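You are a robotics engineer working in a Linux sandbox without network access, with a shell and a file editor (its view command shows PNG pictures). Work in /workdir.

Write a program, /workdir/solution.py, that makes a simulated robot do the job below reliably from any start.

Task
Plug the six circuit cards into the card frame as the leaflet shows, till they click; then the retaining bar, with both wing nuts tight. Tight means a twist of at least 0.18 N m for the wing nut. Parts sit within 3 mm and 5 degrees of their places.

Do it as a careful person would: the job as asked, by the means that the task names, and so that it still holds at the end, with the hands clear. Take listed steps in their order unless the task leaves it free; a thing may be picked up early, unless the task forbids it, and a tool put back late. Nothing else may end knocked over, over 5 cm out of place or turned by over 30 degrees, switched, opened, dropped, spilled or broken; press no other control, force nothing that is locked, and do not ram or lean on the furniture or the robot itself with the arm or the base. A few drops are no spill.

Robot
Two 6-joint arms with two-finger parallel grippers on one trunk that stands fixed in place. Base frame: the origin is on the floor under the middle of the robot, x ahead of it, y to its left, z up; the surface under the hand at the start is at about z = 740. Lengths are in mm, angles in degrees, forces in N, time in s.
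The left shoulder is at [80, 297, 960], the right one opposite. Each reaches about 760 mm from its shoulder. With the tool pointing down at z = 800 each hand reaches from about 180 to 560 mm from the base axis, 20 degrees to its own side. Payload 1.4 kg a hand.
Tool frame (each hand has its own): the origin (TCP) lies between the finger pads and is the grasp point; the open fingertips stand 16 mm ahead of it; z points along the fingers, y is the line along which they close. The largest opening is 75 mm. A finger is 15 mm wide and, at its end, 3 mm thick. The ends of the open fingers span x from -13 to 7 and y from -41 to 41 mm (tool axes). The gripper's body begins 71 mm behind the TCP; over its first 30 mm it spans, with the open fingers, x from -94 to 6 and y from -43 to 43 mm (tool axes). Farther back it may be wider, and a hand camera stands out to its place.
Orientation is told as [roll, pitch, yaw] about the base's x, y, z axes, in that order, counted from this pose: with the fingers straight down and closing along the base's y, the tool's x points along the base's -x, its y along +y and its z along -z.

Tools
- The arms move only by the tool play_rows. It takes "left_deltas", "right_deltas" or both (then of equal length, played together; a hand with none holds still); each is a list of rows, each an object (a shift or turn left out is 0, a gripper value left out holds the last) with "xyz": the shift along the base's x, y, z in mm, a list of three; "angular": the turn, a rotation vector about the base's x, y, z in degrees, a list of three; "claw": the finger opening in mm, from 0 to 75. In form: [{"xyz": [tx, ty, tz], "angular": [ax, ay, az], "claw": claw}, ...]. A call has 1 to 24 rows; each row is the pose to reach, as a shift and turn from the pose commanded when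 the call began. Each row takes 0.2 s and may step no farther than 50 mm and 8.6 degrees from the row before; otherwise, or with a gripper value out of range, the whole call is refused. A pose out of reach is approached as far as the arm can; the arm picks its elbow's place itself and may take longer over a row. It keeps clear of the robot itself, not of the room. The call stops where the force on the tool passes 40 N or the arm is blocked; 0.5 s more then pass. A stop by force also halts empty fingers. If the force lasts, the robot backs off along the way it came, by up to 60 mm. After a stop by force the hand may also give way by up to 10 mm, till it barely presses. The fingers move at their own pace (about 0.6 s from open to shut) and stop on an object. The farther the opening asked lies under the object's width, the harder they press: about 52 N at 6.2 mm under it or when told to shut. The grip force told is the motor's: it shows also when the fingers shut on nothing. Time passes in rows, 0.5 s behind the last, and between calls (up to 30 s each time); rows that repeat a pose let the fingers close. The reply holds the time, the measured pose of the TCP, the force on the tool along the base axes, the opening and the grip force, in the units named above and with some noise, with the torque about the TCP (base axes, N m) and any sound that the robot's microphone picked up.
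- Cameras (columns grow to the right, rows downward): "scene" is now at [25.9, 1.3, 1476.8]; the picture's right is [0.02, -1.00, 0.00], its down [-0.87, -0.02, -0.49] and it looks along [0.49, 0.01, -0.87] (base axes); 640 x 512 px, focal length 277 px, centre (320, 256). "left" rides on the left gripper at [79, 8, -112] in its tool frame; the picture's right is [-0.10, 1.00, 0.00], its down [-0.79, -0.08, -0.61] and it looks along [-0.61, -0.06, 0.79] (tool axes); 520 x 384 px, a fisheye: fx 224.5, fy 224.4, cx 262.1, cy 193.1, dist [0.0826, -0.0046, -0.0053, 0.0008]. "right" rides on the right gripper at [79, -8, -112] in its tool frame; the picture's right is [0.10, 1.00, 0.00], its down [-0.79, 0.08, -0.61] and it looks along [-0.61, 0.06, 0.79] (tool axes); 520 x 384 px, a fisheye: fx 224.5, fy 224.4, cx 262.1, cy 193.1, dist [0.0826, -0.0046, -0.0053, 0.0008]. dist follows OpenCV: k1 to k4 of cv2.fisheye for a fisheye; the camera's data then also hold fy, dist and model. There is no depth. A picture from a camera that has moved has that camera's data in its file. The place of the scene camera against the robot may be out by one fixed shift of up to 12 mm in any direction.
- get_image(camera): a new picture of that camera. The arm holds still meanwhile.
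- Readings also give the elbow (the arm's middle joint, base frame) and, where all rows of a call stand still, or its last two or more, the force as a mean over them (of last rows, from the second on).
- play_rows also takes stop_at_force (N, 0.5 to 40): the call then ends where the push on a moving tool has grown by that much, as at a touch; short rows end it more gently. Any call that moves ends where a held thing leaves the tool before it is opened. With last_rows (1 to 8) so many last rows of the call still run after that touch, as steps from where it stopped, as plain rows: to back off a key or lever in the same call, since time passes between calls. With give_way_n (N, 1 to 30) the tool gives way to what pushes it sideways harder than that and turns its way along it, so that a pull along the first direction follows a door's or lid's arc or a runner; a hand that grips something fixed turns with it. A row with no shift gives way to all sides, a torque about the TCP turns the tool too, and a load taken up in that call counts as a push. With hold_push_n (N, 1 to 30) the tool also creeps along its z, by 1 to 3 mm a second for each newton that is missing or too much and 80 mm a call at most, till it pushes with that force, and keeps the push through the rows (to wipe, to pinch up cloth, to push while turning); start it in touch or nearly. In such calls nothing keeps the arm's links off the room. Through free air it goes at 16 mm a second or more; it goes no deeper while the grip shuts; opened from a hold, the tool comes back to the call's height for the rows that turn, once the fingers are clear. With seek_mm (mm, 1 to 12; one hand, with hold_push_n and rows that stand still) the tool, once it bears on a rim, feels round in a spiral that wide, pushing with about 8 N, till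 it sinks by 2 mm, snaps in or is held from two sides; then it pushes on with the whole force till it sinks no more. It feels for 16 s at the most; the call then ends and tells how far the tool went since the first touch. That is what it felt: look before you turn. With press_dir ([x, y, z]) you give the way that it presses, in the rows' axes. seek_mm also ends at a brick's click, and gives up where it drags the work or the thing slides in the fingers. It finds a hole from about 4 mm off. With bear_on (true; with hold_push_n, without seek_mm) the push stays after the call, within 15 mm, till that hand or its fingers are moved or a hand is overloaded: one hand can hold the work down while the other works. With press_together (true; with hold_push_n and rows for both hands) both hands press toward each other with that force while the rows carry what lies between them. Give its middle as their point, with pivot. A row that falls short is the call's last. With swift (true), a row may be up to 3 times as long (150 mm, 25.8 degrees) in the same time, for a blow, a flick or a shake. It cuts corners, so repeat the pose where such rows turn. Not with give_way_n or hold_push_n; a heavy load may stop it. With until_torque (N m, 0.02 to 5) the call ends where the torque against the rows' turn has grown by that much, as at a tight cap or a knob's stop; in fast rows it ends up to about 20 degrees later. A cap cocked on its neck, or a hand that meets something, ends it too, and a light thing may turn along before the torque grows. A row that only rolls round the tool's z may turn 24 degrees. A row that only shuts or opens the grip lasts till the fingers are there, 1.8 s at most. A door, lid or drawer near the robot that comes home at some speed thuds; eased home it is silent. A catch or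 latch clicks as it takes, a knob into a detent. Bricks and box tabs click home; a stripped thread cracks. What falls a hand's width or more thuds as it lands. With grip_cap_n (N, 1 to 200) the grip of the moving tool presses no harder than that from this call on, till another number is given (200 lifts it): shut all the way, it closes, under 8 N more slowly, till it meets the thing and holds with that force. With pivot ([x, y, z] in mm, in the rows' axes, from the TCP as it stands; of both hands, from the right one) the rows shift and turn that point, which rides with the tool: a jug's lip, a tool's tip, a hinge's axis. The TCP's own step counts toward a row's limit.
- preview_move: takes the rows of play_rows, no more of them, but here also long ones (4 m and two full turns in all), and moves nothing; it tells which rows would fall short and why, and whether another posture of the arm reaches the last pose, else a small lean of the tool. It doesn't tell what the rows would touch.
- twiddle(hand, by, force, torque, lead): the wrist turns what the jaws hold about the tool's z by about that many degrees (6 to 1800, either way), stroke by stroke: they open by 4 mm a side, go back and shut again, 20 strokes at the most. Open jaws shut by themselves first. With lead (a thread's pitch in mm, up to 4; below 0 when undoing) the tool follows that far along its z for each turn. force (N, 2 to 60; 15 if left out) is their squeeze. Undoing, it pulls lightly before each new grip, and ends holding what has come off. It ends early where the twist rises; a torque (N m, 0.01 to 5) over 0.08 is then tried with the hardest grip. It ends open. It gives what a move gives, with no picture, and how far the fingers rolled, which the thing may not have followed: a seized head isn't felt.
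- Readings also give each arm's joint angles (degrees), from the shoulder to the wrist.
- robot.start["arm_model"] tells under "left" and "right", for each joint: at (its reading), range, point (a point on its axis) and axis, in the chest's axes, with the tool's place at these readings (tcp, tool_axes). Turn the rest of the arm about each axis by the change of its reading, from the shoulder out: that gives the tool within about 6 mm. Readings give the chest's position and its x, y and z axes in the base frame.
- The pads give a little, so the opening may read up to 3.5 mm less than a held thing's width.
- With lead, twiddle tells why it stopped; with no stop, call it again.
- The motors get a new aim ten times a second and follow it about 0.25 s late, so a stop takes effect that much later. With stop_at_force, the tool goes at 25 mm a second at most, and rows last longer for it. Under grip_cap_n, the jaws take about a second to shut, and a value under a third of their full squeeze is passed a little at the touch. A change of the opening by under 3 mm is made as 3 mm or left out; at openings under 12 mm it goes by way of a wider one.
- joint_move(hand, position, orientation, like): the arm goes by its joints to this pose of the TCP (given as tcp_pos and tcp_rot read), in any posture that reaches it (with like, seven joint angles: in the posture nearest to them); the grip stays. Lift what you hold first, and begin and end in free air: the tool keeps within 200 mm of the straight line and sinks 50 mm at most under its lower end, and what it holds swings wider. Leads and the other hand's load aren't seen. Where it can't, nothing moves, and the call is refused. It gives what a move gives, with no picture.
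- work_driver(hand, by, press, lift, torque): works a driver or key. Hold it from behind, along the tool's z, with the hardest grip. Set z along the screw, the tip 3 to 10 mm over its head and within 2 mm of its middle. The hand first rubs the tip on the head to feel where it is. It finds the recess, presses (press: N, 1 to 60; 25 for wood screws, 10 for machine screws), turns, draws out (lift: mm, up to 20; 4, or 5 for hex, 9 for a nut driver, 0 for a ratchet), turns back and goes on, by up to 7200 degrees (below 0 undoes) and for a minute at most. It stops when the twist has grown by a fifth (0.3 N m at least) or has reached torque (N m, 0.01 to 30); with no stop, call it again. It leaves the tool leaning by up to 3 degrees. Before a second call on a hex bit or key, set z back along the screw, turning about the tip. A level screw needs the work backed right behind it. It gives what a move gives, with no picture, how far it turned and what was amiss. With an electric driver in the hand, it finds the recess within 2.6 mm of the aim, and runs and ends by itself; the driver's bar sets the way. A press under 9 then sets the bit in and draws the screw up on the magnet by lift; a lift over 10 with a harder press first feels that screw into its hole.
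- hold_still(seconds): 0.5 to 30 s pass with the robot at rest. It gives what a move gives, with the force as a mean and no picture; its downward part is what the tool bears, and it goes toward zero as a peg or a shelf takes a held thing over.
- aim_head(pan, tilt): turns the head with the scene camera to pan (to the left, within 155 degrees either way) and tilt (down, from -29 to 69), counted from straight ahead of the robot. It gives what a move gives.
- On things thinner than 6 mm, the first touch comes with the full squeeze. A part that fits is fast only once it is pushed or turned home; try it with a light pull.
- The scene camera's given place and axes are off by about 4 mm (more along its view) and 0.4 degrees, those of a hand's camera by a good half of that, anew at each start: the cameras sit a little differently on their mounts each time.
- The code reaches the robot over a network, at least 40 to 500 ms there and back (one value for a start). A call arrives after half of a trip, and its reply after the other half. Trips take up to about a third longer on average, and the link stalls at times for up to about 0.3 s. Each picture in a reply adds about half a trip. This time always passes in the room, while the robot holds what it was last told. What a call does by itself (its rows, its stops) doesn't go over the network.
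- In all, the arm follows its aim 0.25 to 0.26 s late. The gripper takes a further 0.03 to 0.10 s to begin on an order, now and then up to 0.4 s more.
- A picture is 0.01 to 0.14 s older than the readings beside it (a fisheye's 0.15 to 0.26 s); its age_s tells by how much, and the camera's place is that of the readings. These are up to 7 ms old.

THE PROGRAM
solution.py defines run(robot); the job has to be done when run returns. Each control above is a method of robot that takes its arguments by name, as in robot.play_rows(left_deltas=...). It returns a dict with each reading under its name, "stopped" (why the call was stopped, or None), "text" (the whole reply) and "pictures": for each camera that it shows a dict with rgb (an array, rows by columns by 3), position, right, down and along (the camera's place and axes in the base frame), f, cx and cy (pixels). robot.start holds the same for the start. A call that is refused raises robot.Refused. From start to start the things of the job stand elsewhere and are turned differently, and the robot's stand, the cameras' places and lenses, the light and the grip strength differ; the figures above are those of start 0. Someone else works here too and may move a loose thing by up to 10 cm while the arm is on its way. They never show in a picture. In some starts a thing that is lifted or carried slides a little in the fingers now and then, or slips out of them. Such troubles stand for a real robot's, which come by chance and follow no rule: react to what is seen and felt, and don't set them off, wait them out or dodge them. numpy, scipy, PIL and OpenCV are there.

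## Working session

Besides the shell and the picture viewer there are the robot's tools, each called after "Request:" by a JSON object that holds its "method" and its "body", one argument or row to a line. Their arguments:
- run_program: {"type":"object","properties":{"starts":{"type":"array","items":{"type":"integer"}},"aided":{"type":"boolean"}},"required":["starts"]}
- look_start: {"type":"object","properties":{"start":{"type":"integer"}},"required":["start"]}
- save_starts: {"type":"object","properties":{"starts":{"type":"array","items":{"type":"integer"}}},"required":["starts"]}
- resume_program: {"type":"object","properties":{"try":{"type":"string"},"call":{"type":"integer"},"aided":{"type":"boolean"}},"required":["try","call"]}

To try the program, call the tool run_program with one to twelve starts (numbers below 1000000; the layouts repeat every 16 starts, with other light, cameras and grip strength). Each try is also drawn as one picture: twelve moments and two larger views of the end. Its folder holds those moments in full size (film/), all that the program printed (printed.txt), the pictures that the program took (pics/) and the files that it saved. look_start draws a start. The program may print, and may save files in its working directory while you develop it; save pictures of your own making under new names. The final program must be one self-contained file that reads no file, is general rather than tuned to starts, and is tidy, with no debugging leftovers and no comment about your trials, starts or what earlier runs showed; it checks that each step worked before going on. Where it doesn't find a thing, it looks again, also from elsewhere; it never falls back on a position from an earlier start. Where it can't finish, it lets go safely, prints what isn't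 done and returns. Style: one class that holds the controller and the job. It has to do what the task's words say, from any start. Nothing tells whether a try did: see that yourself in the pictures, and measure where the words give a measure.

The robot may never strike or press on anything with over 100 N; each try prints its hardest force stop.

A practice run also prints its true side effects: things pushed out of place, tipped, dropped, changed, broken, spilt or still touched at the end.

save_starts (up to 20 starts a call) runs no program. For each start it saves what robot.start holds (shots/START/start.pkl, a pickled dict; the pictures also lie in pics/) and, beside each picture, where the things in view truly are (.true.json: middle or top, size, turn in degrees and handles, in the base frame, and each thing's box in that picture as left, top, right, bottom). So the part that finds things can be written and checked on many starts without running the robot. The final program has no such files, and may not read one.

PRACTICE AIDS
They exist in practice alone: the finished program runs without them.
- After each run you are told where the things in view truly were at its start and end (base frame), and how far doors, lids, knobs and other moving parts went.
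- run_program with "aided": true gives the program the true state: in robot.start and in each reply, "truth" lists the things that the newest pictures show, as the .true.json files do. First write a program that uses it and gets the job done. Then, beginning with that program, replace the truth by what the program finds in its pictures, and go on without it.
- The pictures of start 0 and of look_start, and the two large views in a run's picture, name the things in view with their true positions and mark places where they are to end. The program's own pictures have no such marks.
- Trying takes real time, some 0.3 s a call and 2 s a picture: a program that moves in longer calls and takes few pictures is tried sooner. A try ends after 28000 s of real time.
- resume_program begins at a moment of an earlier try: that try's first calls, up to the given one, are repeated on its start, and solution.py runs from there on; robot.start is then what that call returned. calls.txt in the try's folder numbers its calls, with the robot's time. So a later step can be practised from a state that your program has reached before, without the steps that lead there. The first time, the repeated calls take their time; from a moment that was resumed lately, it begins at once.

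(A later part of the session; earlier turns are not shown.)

```bash
cd /workdir && for d in runs/054_start240 runs/054_start237 runs/052_start2{08,21,24}; do [ -d $d ] && echo $d && grep -h "plan namespace\|TIGHT" $d/trace.txt | cut -c1-170 | uniq | tail -8; done; cat src/76_screw.py; python3 - <<'E'
import cv2, numpy as np, glob
fs=sorted(glob.glob('/workdir/runs/055_start265/pics/*.png'))
print([f.split('/')[-1][:-4] for f in fs][70:])
E
```

```text
runs/054_start240
199 463s plan namespace(cost=np.float64(0.7590537808790538), hand='left', lean=0, first=np.int64(60), sweep=180)
228 541s plan namespace(cost=np.float64(0.7589120309745572), hand='left', lean=0, first=np.int64(60), sweep=180)
355 864s TIGHT 2210.68 0.42
364 888s plan namespace(cost=np.float64(4.156293776104636), hand='right', lean=15, first=np.int64(70), sweep=90)
390 950s plan namespace(cost=np.float64(4.15686160398604), hand='right', lean=15, first=np.int64(70), sweep=90)
567 1361s TIGHT 2206.90 0.37
runs/054_start237
201 426s plan namespace(cost=np.float64(0.7643168884783804), hand='left', lean=0, first=np.int64(60), sweep=180)
224 470s plan namespace(cost=np.float64(0.7638435059909899), hand='left', lean=0, first=np.int64(60), sweep=180)
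363 796s TIGHT 2210.31 0.43
372 818s plan namespace(cost=np.float64(5.397095685168113), hand='left', lean=40, first=np.int64(20), sweep=90)
394 858s plan namespace(cost=np.float64(5.397177802692051), hand='left', lean=40, first=np.int64(20), sweep=90)
417 905s plan namespace(cost=np.float64(5.397114829966255), hand='left', lean=40, first=np.int64(20), sweep=90)
609 1317s TIGHT 2212.39 0.38
runs/052_start221
214 431s plan namespace(cost=np.float64(0.7637574767414141), hand='left', lean=0, first=np.int64(60), sweep=180)
239 477s plan namespace(cost=np.float64(0.7640526729607388), hand='left', lean=0, first=np.int64(60), sweep=180)
262 518s plan namespace(cost=np.float64(0.7645761174353751), hand='left', lean=0, first=np.int64(60), sweep=180)
385 795s TIGHT 2201.31 0.35
399 829s plan namespace(cost=np.float64(5.3964912674357945), hand='left', lean=40, first=np.int64(20), sweep=90)
422 872s plan namespace(cost=np.float64(5.396653072947231), hand='left', lean=40, first=np.int64(20), sweep=90)
626 1289s TIGHT 2212.90 0.40
runs/052_start224
197 385s plan namespace(cost=np.float64(0.7593197109135456), hand='left', lean=0, first=np.int64(60), sweep=180)
229 461s plan namespace(cost=np.float64(0.758968271188905), hand='left', lean=0, first=np.int64(60), sweep=180)
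356 746s TIGHT 2211.00 0.40
364 766s plan namespace(cost=np.float64(4.1559360204384195), hand='right', lean=15, first=np.int64(70), sweep=90)
388 813s plan namespace(cost=np.float64(4.15648925861328), hand='right', lean=15, first=np.int64(70), sweep=90)
570 1174s TIGHT 2228.71 0.40

    # -------------------------------------------------------------- working at the studs

    def on_stud(self, x, height, heading, lean):
        """The tool's pose round a nut that is at this height on a stud."""
        wings = carry(self.where('frame'), np.add((x, 0, height), NUT_WINGS))
        return pinch(wings, heading, lean, 7.5) @ pose((0.8, 0, 0))

    def reaches(self, x):
        """For each hand and lean, how awkward the hand is at a stud of the full frame, by heading."""
        frame, reaches = self.where('frame'), {}
        blocks = self.obstacles(but=NUTS) + [block(frame, (-128, 128), (-9, 9), (0, NUT_SEAT)),
                                             block(frame, (-96, 96), (-38, 38), (0, CARD_HOME + CARD_TOP))]
        for hand, lean in product(SIDE, range(0, 46, 5)):
            turns = wrap(HEADINGS - bearing_of(hand, carry(frame, (x, 0, 0))))
            costs = np.abs(turns) / 120 + lean / 20 + [
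                awkwardness(hand, self.on_stud(x, NUT_SEAT, heading, lean), 22, NUT_OPENING, blocks)
                for heading in HEADINGS]
            if costs.min() < IMPOSSIBLE:
                reaches[hand, lean] = costs
        return reaches

    def stroke_plan(self, reaches):
        """The hand, lean, first heading and sweep of the best strokes at a stud."""
        plans = [Bag(cost=costs[np.arange(k - sweep // 10, k + 1)].max() + 3 * (sweep == 90) + self.whim(),
                     hand=hand, lean=lean, first=HEADINGS[k], sweep=sweep)
                 for ((hand, lean), costs), sweep, k in product(reaches.items(), (90, 180), range(len(HEADINGS)))]
        return min(plans, key=lambda plan: plan.cost, default=Bag(cost=IMPOSSIBLE))

    def draw_frame(self, x, way, length):
        """Draw the frame a little way by one post, half lifting it so that it slides easily."""
        reaches = self.reaches(x)
        if not reaches:
            return
        (hand, lean), costs = min(reaches.items(), key=lambda reach: reach[1].min())

        def wanted():
            return self.on_stud(x, POST_TOP - 24, HEADINGS[costs.argmin()], lean)

        self.grip(hand, NUT_OPENING)
        self.travel(hand, raised(wanted(), 45))
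        self.look(hand)
        self.home_in(hand, wanted, lambda: self.look(hand), [(0, 0, 10)], (2.0, 3.0), 20)
        self.grip(hand, 0)
        start, force = self.tool(hand), 3 * way + (0, 0, 10)
        self.press(hand, force)
        for lead in range(16, 90, 3):
            self.follow(hand, [arm_joints(hand, shifted(start, lead * way))], [force])
            self.trace('drawn', lead, self.tool(hand)[:3, 3] - start[:3, 3], self.reply.get(hand + '_contact_force'))
            if (self.tool(hand) - start)[:3, 3] @ way > length or self.arms[hand].adrift:
                break
        moved = (self.tool(hand) - start)[:3, 3] * (1, 1, 0)
        self.follow(hand, [arm_joints(hand, shifted(start, moved))] * 5, np.linspace(force, 0, 5))
        self.grip(hand, NUT_OPENING)
        self.glide(hand, raised(self.arms[hand].goal, 45), 8)
        self.relocate('frame', shifted(self.where('frame'), moved))
        self.inspect(hand, 'frame')

    def bring_studs_in_reach(self):
        """If no hand can work well at a stud, draw it toward the middle of the bench, by the post that leads."""
        def worst():
            return max((self.stroke_plan(self.reaches(x)).cost, x) for x in STUDS)

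        home, (cost, x) = self.where('frame'), worst()
        goal = home[:3, 3] + FRAME_DRAW * unit((BENCH_MIDDLE - carry(home, (x, 0, 0))) * (1, 1, 0))
        for _ in range(3):
            frame = self.where('frame')
            way, length = unit(goal - frame[:3, 3]), norm(goal - frame[:3, 3])
            self.trace('stud', x, cost, length, gap(home, frame))
            if length < 4 or (cost < 8 and gap(home, frame)[0] < FRAME_DRAW + 12):
                return
            self.draw_frame(-x if np.sign(x) * way @ frame[:3, 0] < -0.7 else x, way, length)
            cost = worst()[0]

    def twist(self, hand):
        """The clockwise torque about the vertical, by the reading and by how far the joints trail."""
        arm = self.arms[hand]
        jacobian = arm_jacobian(hand, arm.joints)
        jacobian[:3] = np.degrees(jacobian[:3]) / 1000
        lag = np.degrees(jacobian.T / JOINT_STIFFNESS[:, None])
        likely = np.diag(np.square([1.5, 1.5, 2.0, 0.04, 0.04, 0.6]))
        noise = np.diag(np.square([0.15, 0.4, 0.5, 0.5, 0.25, 0.2]))
        wrench = likely @ lag.T @ np.linalg.solve(lag @ likely @ lag.T + noise, arm.target - arm.joints)
        self.trace('twist', -wrench[5], arm.torque[2], arm.opening)
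        return (arm.torque[2] - wrench[5]) / 2

    def watch_nut(self, hand, name):
        """Look at a nut on a stud and correct its turn; returns the height at which it shows."""
        nut, view = self.parts[name], self.look(hand)
        found = self.refit(view, name, [0.5, 0.5, 1.0, 0.5, 0.5, 4], (4, 3))
        if found.quality < nut.good_quality:
            turns = [flat(0, 0, 0, turn) for turn in range(-75, 91, 15) if turn]
            other = self.refit(view, name, [0.5, 0.5, 1.5, 0.5, 0.5, 90], (4, 3), turns)
            found = other if other.quality > found.quality + 0.06 else found
        self.trace('nut', found, found.pose[:3, 3], nut.pose[2, 3], yaw_of(self.where('frame') @ found.pose))
        turn = yaw_of(inv(nut.pose) @ found.pose)
        if abs(turn) > 6:
            nut.pose = nut.pose @ flat(0, 0, 0, turn)
        return found.pose[2, 3]

    def screw(self, name, x, plan):
        """Turn a nut down its stud, gripping it by the wing tips or the hub; says whether it ends tight."""
        hand, nut = plan.hand, self.parts[name]
        heading, idle_twists, total = plan.first, [0.07], 0.0

        def tool(heading):
            return self.on_stud(x, nut.pose[2, 3], heading, plan.lean)

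        def start():
            return min(plan.first + 8 - (plan.first + 8 - yaw_of(self.where(name))) % 90, plan.first + 2)

        def by_tips():
            return abs(wrap(start() - yaw_of(self.where(name)), 180)) > 45

        def swing(start, end, step, height):
            headings = np.linspace(start, end, int(abs(end - start) / step) + 2)[1:]
            self.follow(hand, [arm_joints(hand, raised(tool(h), height)) for h in headings])

        self.grip(hand, NUT_OPENING)
        self.travel(hand, raised(tool(heading), 22))
        self.watch_nut(hand, name)
        while total < 3600:
            if total >= self.limit: self.glide(hand, raised(self.arms[hand].goal, 22), 8); return True  # DEV
            if start() - heading > 30:
                swing(heading, start() - 15, 8, 6)
            self.home_in(hand, lambda: tool(start()), lambda: by_tips() and self.watch_nut(hand, name),
                         [(0, -15, 9), (0, 15, 9)], (2.3, 2.0), 5)
            heading, end = start(), plan.first - (plan.sweep if by_tips() else 90)
            width = self.grip(hand, 0)
            self.trace('GRIP', by_tips(), width, heading - plan.first, total, step_of(inv(tool(heading)) @ self.tool(hand)))
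            if width < 8:
                self.grip(hand, NUT_OPENING)
                raise LookupError(f'the {name} is not on its stud')
            before, extras, rolling_off = self.tool(hand), [0.0], False
            while heading > end + 1 and extras[-1] < TIGHT and not rolling_off:
                free_run = (nut.pose[2, 3] - NUT_SEAT - 0.2) / PITCH * 360 + yaw_of(self.tool(hand) @ inv(before))
                step = min(heading - end, max(free_run, 20) if extras[-1] < 0.09 else 5)
                swing(heading, heading - step, 7, -1.5)
                heading, twist = heading - step, self.twist(hand)
                if step > 20:
                    idle_twists.append(twist)
                extras.append(twist - np.median(idle_twists))
                rolling_off = self.arms[hand].opening < width - 0.35
            turn = wrap(yaw_of(self.tool(hand) @ inv(before)) + 90) - 90
            total -= turn
            nut.pose = nut.pose @ flat(0, 0, max(turn * PITCH / 360, NUT_SEAT - nut.pose[2, 3]), turn)
            self.grip(hand, NUT_OPENING)
            if max(extras) >= (FIRM if rolling_off else TIGHT) and self.watch_nut(hand, name) < NUT_SEAT + 1.8:
                self.trace('TIGHT', total, max(extras))
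                self.glide(hand, raised(self.arms[hand].goal, 22), 8)
                return True
        self.glide(hand, raised(self.arms[hand].goal, 22), 8)
        raise RuntimeError(f'the {name} does not get tight')

    def fasten(self, name):
        """Bring a wing nut a step nearer to its stud, or screw it on; says whether it is tight."""
        x = STUDS[NUTS.index(name)]
        nut, reaches = self.parts[name], self.reaches(x)
        plan = self.stroke_plan(reaches)
        self.trace('plan', plan)
        if plan.cost >= IMPOSSIBLE:
            raise RuntimeError('a stud is out of reach')
        if nut.on != 'frame':
            move = self.next_move(name, reaches)
            self.trace('MOVE', move.hand, move.to_goal, move.cost, move.target[:3, 3], tilt_of(move.target), arm_joints(move.hand, self.where(name) @ move.grip).round())
            if not move.to_goal:
                self.lay_aside(name, move, 25)
                return False
            if nut.on not in SIDE:
                self.take(move.hand, name, move.grip, 25)

            def place(height):
                return flat(*carry(self.where('frame'), (x, 0, height)), yaw_of(move.target @ nut.pose))

            self.thread(name, place, [(0, 0, 0)])
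            self.let_go(name, 'frame', place(NUT_LOOSE))
        return self.screw(name, x, plan)
['270_right', '277_left', '279_left', '284_left', '286_left', '290_left', '293_left', '298_left', '300_left', '312_left', '324_left', '335_left', '347_left', '359_left', '370_left', '383_left', '396_left', '407_left', '419_left', '432_left', '445_left', '463_left', '470_right', '472_right', '475_right', '479_right', '486_right', '488_right', '495_left', '497_left', '503_left', '506_left', '508_left', '517_right', '519_right', '526_left', '528_left', '533_left', '535_left', '537_left', '548_right', '550_right', '553_right', '555_right', '557_right', '562_right', '564_right', '566_right', '568_right', '570_right', '572_right', '581_left', '584_left', '592_left', '600_left', '609_left', '617_left', '625_left', '634_left', '642_left', '650_left', '658_left', '667_left', '675_left', '687_left', '695_left']
```

View /workdir/runs/055_start265/film.png

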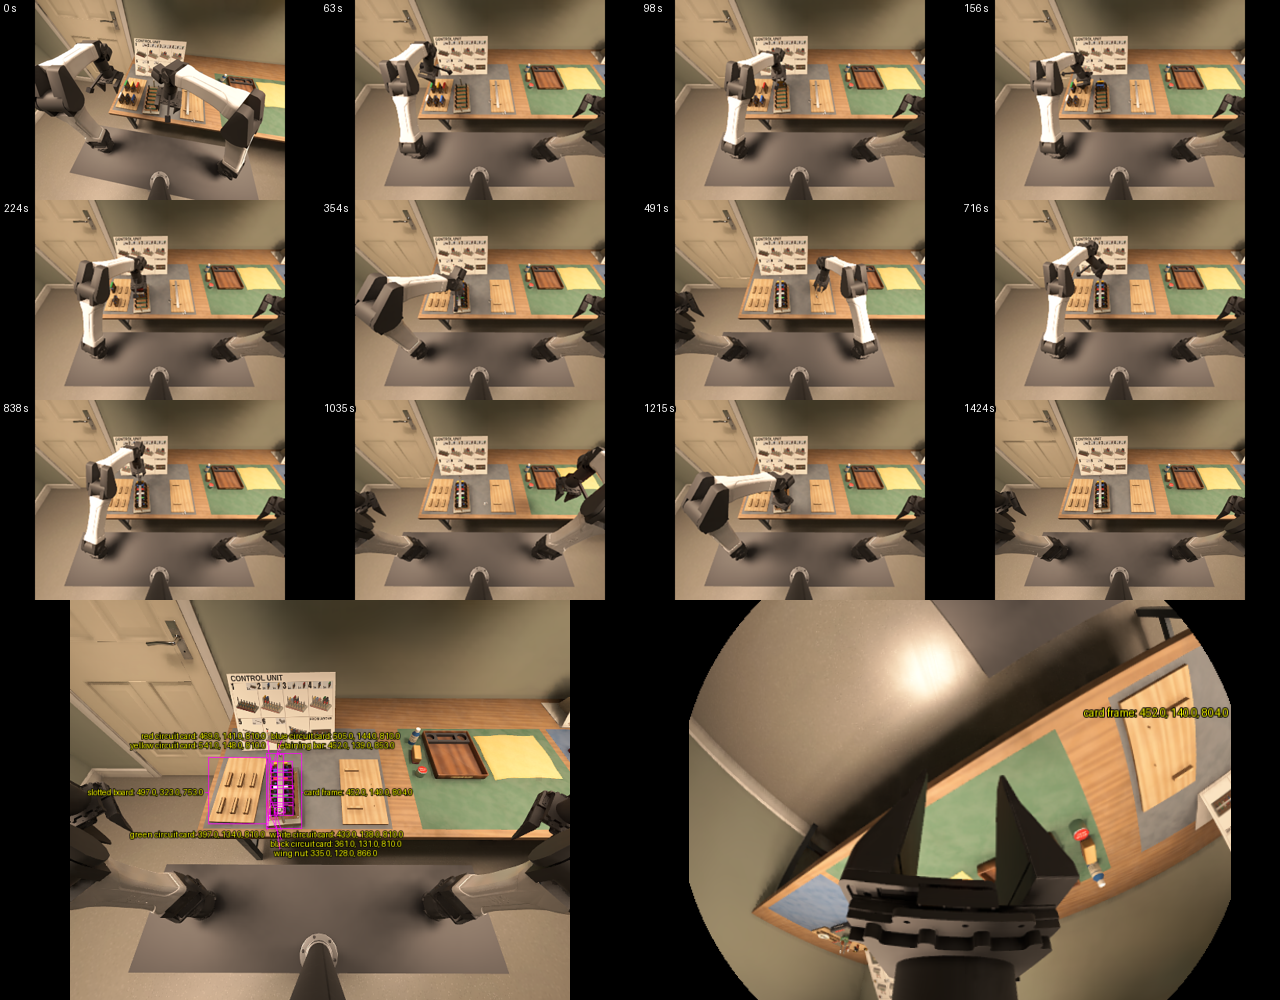

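```bash
cd /workdir && python3 - <<'E'
import cv2, numpy as np, glob
D='runs/055_start265/pics/'
fs=sorted(glob.glob(D+'*.png'))
names=[f.split('/')[-1][:-4] for f in fs]
print(names[48:72])
ids=['300_left','383_left','463_left','695_left','526_left','528_left','533_left','535_left','537_left','548_right','550_right','553_right']
ims=[]
for i in ids:
    im=cv2.imread(D+f'{i}.png'); im=cv2.resize(im,(390,288)); cv2.putText(im,str(i),(5,22),0,0.6,(0,0,255),2); ims.append(im)
cv2.imwrite('tmp/m.png',np.vstack([np.hstack(ims[k:k+4]) for k in range(0,12,4)]))
E
cat src/67_loose.py | sed -n 1,200p; grep -n "between the fingers" -B45 src/65_hold.py | tail -75
```

```text
['191_left', '193_left', '199_left', '201_left', '203_left', '210_right', '212_right', '214_right', '218_right', '220_right', '223_right', '225_right', '229_right', '232_right', '242_right', '244_right', '247_right', '249_right', '255_right', '258_right', '260_right', '267_right', '270_right', '277_left']

    # -------------------------------------------------------------- parts that lie about

    def nearest_board(self, place):
        return min(LANDMARKS[1:], key=lambda board: norm(self.where(board)[:2, 3] - place[:2]))

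    def side_views(self, name, place):
        """Pictures of a place from two sides with their cameras' poses, the known parts masked."""
        hand, views = nearest_hand(place), []
        for turn in (-45, 45, 0, 85, -85):
            lookout = self.vantage(hand, place + (0, 0, 25), bearing_of(hand, place) + turn, 915)
            if lookout is not None and len(views) < 2:
                self.travel(hand, lookout)
                view = self.look(hand)
                for mark in LANDMARKS:
                    alike = [s for s in self.bodies[mark] if s.edges and mark == 'frame' and name == 'black']
                    hide(view.beyond, self.load_of(mark) + alike, inv(self.camera(view)) @ self.where(mark), 1)
                views.append((view.beyond, self.camera(view)))
        return views

    def card_in_holder(self, colour, views):
        """Note a card that shows standing in a holder; says whether one does."""
        board, model = self.where('card board'), model_of(card_solids(colour), 2.0)
        views = [(view, inv(camera) @ board) for view, camera in views]
        found = max((fit_edges(views, model, holder @ pose((0, y, 0)) @ CARD_SLOUCH, [0.7, 5, 0.3, 0.5, 1.5, 0.5])
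                     for holder, y in product(self.free_holders(), (-8, 0, 8))),
                    key=lambda fit: fit.quality * (fit.count > 220))
        self.trace('holder', colour, found, found.pose[:3, 3])
        if found.quality > 0.6 and found.count > 220:
            self.parts[colour] = card_part(colour, 'card board', found.pose)
            self.sort_cards()
        return colour in self.parts

    def find_fallen(self, name, near):
        """Search for a card or the bar near a place, then round the large things."""
        marks = sorted(LANDMARKS, key=lambda mark: norm(self.where(mark)[:3, 3] - near))
        for place in (near, *(self.where(mark)[:3, 3] for mark in marks)):
            place = np.r_[place[:2], TABLE]
            views = self.side_views(name, place)
            if not views:
                continue
            if name in LEAFLET and self.card_in_holder(name, views):
                return
            found = fallen_card(views, name, place) if name in LEAFLET else fallen_bar(views, place)
            self.trace('fallen', name, found, found and found.pose[:3, 3], found and tilt_of(found.pose))
            if found and found.quality > 0.6 and found.count > 100:
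                board = self.nearest_board(found.pose[:3, 3])
                where = inv(self.where(board)) @ found.pose
                part = fallen(card_part(name, board, where) if name in LEAFLET else bar_part(board, where))
                if distance(skin(part.solids, 4), found.pose, self.obstacles()) < 5:
                    self.parts[name] = part
                    return
        raise RuntimeError(f'the {name} is not to be seen')

    def end_grips(self, hand, name, where, leans=range(-35, 46, 5)):
        """The ways to take a nut by its wing tips or a card by its handle's ends, as (cost, grip), best first."""
        part, grips = self.parts[name], []
        points = gripper_skin(hand, part.opening)
        blocks = self.obstacles(but=[name]) + blocks_of(part.solids, where)
        for side, lean in product((1, -1), leans):
            across = side * where[:3, part.axis]
            yaw, slant = np.degrees([np.arctan2(-across[0], across[1]), np.arcsin(across[2])])
            for share in (1, 0.5) if abs(slant) > 8 else (0,):
                turn = rot_z(yaw) @ rot_x(share * slant) @ rot_y(-lean) @ DOWN
                tool = pose(carry(where, part.handle), turn) @ pose((-0.7, 0, 4 - FINGERTIP))
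                room = min(room_left(hand, tool), room_left(hand, raised(tool, 30)))
                if room < 3 or not self.in_sight(hand, tool, carry(where, part.handle)):
                    continue
                tool = lowest_clear(hand, points, tool, blocks)
                hold = 0 if tool is None else purchase(inv(tool) @ where, part.ends)
                if hold > 0:
                    cost = (5 * max(0.7 - hold, 0) + abs(slant) * (1 - share) / 10 + max(12 - room, 0) / 3
                            + abs(lean) / 60 + self.whim())
                    grips.append((cost, inv(where) @ tool))
        return sorted(grips, key=lambda grip: grip[0])

    def free_spots(self, name):
        """Places with room for a part: between the boards, on the clamp board, or for a card on the holders."""
        blocks, board = self.obstacles(but=[name]), inv(self.where('clamp board'))
        reach = 24 if name in NUTS else 56
        spots = [] if name in NUTS else [carry(self.where('card board'), (0, y, HOLDER_TOP)) for y in (-90, 30)]
        for x, y in product(np.arange(self.front + 115, 600, 30),
                            np.arange(self.side + 90, self.where('card board')[1, 3], 30)):
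            on_board = (np.abs(carry(board, (x, y, 0))[:2]) + reach < (86, 156)).all()
            spots.append(np.array([x, y, TABLE + BOARD_TOP * on_board]))
        halo = np.vstack([ring(0, 0, 4, radius, radius) for radius in range(8, reach + 1, 8)])
        return [spot for spot in spots if distance(halo, pose(spot), blocks) > 3.5]

    def set_down_plan(self, name, hand, grip, tilt, fits=lambda where: True):
        """A free place, as (cost, pose), where a part held by `grip` can rest at about this tilt."""
        part = self.parts[name]
        held = squared(inv(grip), part.axis)
        miss, lean = lean_for(held, tilt)
        if miss > 22:
            return None
        rest = resting(part.solids, (aim((0, 0, 0), 0, lean) @ held)[:3, :3])
        here, options = self.where(name)[:3, 3], []
        for spot, turn in product(self.free_spots(name), range(-90, 91, 15)):
            where = flat(*spot, bearing_of(hand, spot) + turn) @ rest
            room = room_left(hand, raised(where @ inv(held), 25))
            if room > 5:
                options.append((miss / 8 + max(18 - room, 0) / 6 + norm(spot - here) / 200
                                + (spot[2] < TABLE + 1) + self.whim(), where))
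        points, blocks = gripper_skin(hand, part.opening), self.obstacles(but=[name])
        return next((option for option in sorted(options, key=lambda option: option[0])[:400]
                     if clearance(hand, points, option[1] @ inv(held), blocks) > 0.5
                     and fits(option[1])), None)

    def best_move(self, name, *stages):
        """How to take a loose part and where to put it, by the first of the stages that has a way, or None.

        A stage gives (cost, target) or None for a hand and a grip; the first one leads to the part's goal.
        """
        part = self.parts[name]
        holds = [(0, part.on, inv(part.pose))] if part.on in SIDE else sorted(
            ((cost, hand, grip) for hand in SIDE for cost, grip in self.end_grips(hand, name, self.where(name))),
            key=lambda hold: hold[0])
        firmest = max((purchase(inv(grip), part.ends) for _, _, grip in holds), default=0)
        holds = [hold for hold in holds if purchase(inv(hold[2]), part.ends) >= min(firmest, 0.4)]
        for stage in stages:
            moves = []
            for cost, hand, grip in holds:
                plan = (len(moves) < 3 or stage is stages[0]) and stage(hand, grip)
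                if plan:
                    moves.append(Bag(cost=cost + plan[0], hand=hand, grip=grip, target=plan[1],
                                     to_goal=stage is stages[0]))
            if moves:
                return min(moves, key=lambda move: move.cost)
        return None

    def lay_aside(self, name, move, rise):
        """Put a loose part down elsewhere, where it has to be made out anew."""
        support = self.nearest_board(move.target[:3, 3])
        target = inv(self.where(support)) @ move.target
        if self.parts[name].on not in SIDE:
            self.take(move.hand, name, move.grip, rise)
        self.set_down(name, support, target, move.grip)
        self.forget(name)
3-    def locate(self, view, name, share=1.0):
4-        """Follow a resting part in a picture, where at least this share of its least quality shows."""
5-        part = self.parts[name]
6-        found = self.refit(view, name, part.at_rest)
7-        if found.quality < share * part.least_quality:
8-            raise LookupError(f'the {name} is not where it was')
9-        if found.quality > part.good_quality - 0.25:
10-            part.pose = found.pose
11-
12-    def track(self, view, name, sure=True):
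13-        """Follow a held part, which may slide or swing in the fingers."""
14-        part = self.parts[name]
15-        pads = inv(part.pose) @ pose((0, 0, 10))
16-        swings = [turned(np.eye(4), swing * pads[:3, 1], pads[:3, 3]) for swing in (-6, -3, 3, 6)]
17-        tight = [0.5, 0.3, 0.3, 0.3, 0.4, 0.3] if sure else [1.5, 1, 1, 0.7, 1.5, 0.7]
18-        found = self.refit(view, name, spread_about(pads, tight), (3, 3), [] if sure else swings[1:3])
19-        if found.quality < part.good_quality:
20-            moved = self.refit(view, name, spread_about(pads, [3, 1, 3, 1, 5, 1]), (5, 3), swings)
21-            if moved.quality > found.quality + 0.02 * np.clip(gap(moved.pose, part.pose)[0], 3, 6):
22-                found = moved
23-        if found.quality > part.good_quality - 0.25:
24-            part.pose = found.pose
25-
26-    def take(self, hand, name, grip, rise):
27-        """Grip a resting part, with the tool at `grip` in its frame, and lift it."""
28-        part, arm = self.parts[name], self.arms[hand]
29-
30-        def wanted():
31-            return self.where(name) @ grip
32-
33-        self.grip(hand, part.opening)
34-        self.travel(hand, raised(wanted(), 25))
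35-        self.locate(self.look(hand), name)
36-        self.home_in(hand, wanted, lambda: self.locate(self.look(hand), name, 0.65), [(0, 0, 10)], part.leeway)
37-        if part.settle:
38-            self.glide(hand, raised(arm.goal, wanted()[2, 3] - self.tool(hand)[2, 3] - part.settle))
39-            self.grip(hand, 0, 6)
40-            self.trace('width0', arm.opening)
41-        self.trace('at', step_of(inv(wanted()) @ self.tool(hand)))
42-        if arm.opening > part.widths[0]:
43-            self.grip(hand, 0, part.squeeze)
44-        self.trace('width', arm.opening)
45-        if not part.widths[0] < arm.opening < part.widths[1]:
46-            self.grip(hand, part.opening)
47-            self.glide(hand, raised(arm.goal, 25))
48:            raise LookupError(f'the {name} is not between the fingers')
```

View /workdir/tmp/m.png

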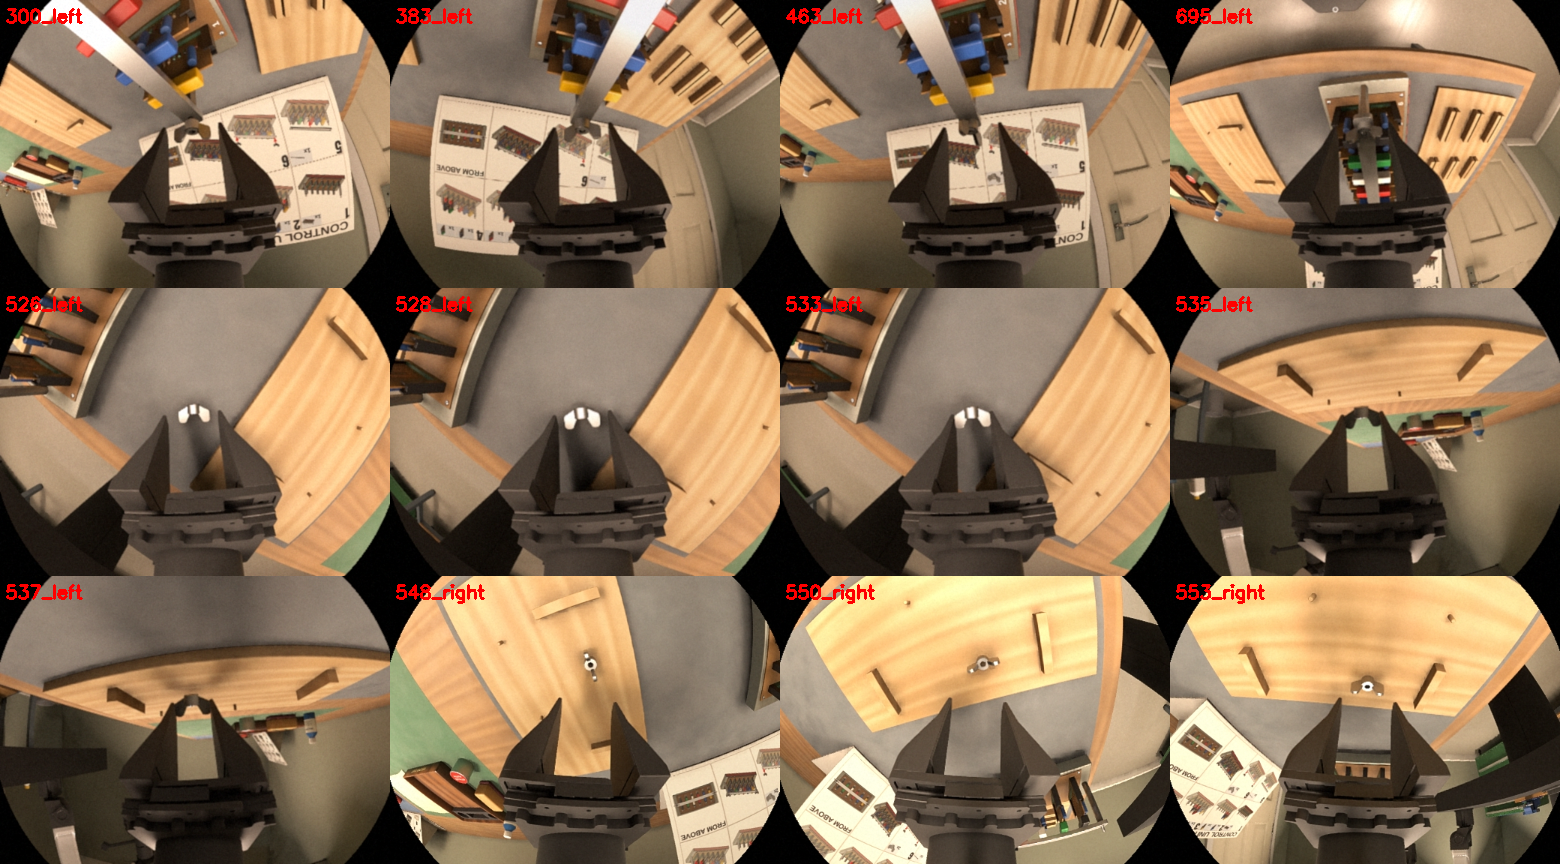

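```bash
cd /workdir && python3 - <<'E'
import cv2, numpy as np, glob
D='runs/055_start265/pics/'
ids=['300_left','383_left','445_left','463_left','229_right','232_right','242_right','244_right','475_right','479_right','486_right','488_right']
ims=[]
for k,i in enumerate(ids):
    im=cv2.imread(D+f'{i}.png')
    im=im[120:228,190:336] if k<4 else im[60:276,116:408]
    im=cv2.resize(im,(390,288),interpolation=cv2.INTER_CUBIC); cv2.putText(im,str(i),(5,22),0,0.6,(0,0,255),2); ims.append(im)
cv2.imwrite('tmp/m.png',np.vstack([np.hstack(ims[k:k+4]) for k in range(0,12,4)]))
E
sed -n 222,246p runs/055_start265/calls.txt | tr '\n' ';'; echo; sed -n 472,490p runs/055_start265/calls.txt | tr '\n' ';'
```

```text
222 481.1 s play_rows;223 483.2 s play_rows;224 484.4 s play_rows;225 490.1 s play_rows;226 491.2 s play_rows;227 491.4 s get_image;228 495.8 s play_rows;229 496.0 s get_image;230 499.4 s play_rows;231 505.0 s play_rows;232 507.3 s play_rows;233 513.0 s play_rows;234 518.5 s play_rows;235 518.7 s get_image;236 522.0 s play_rows;237 522.2 s get_image;238 523.8 s play_rows;239 526.2 s play_rows;240 527.6 s play_rows;241 530.0 s play_rows;242 530.2 s get_image;243 535.2 s play_rows;244 535.5 s get_image;245 538.7 s play_rows;246 541.6 s play_rows;
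472 1052.0 s play_rows;473 1052.2 s get_image;474 1053.8 s play_rows;475 1055.7 s play_rows;476 1056.6 s play_rows;477 1058.9 s play_rows;478 1059.1 s get_image;479 1064.6 s play_rows;480 1064.8 s get_image;481 1068.1 s play_rows;482 1068.3 s get_image;483 1070.2 s play_rows;484 1071.3 s play_rows;485 1073.4 s play_rows;486 1074.3 s play_rows;487 1080.0 s play_rows;488 1085.5 s play_rows;489 1086.4 s play_rows;490 1092.0 s play_rows;
```

View /workdir/tmp/m.png

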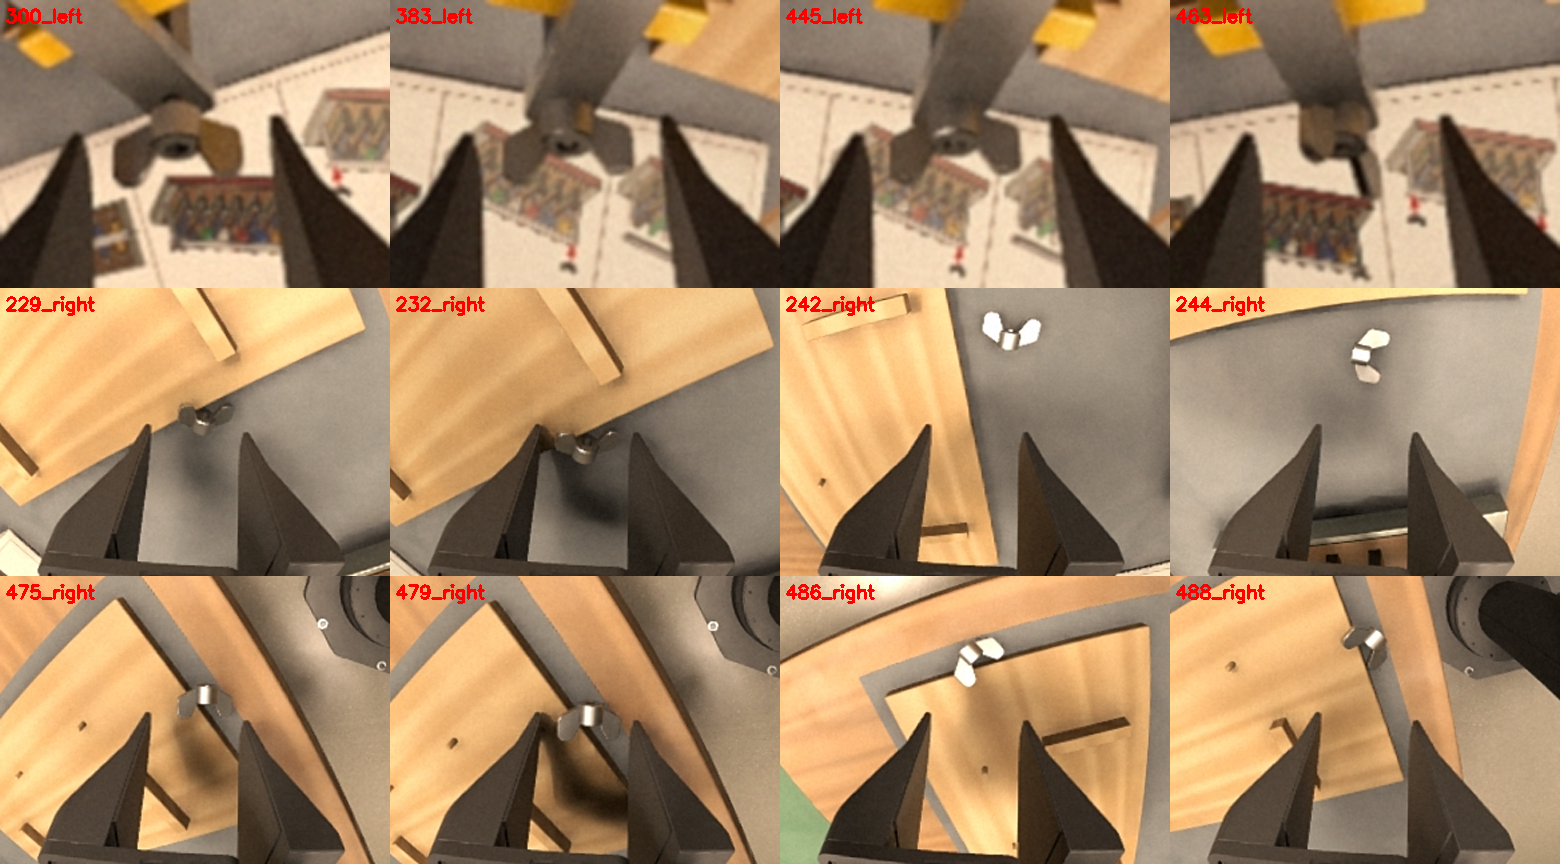

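```bash
cd /workdir && cmp solution.py runs/055_start271/solution.py && cmp solution.py tmp/final_055.py && echo same && grep -c "" solution.py && grep -n "^class \|^def run" solution.py && grep -niE "trial|start [0-9]|debug|todo|# DEV|earlier" solution.py | grep "#\|\"\"\"" ; tail -5 solution.py
```

```text
same
2446
264:def run_in(hand, goal, work, height):
1045:class CardFrameJob:
2445:def run(robot):
        print(f'Not in place: {missing}.' if missing else 'All cards, the bar and both nuts are in place.')


def run(robot):
    CardFrameJob(robot).work()
```

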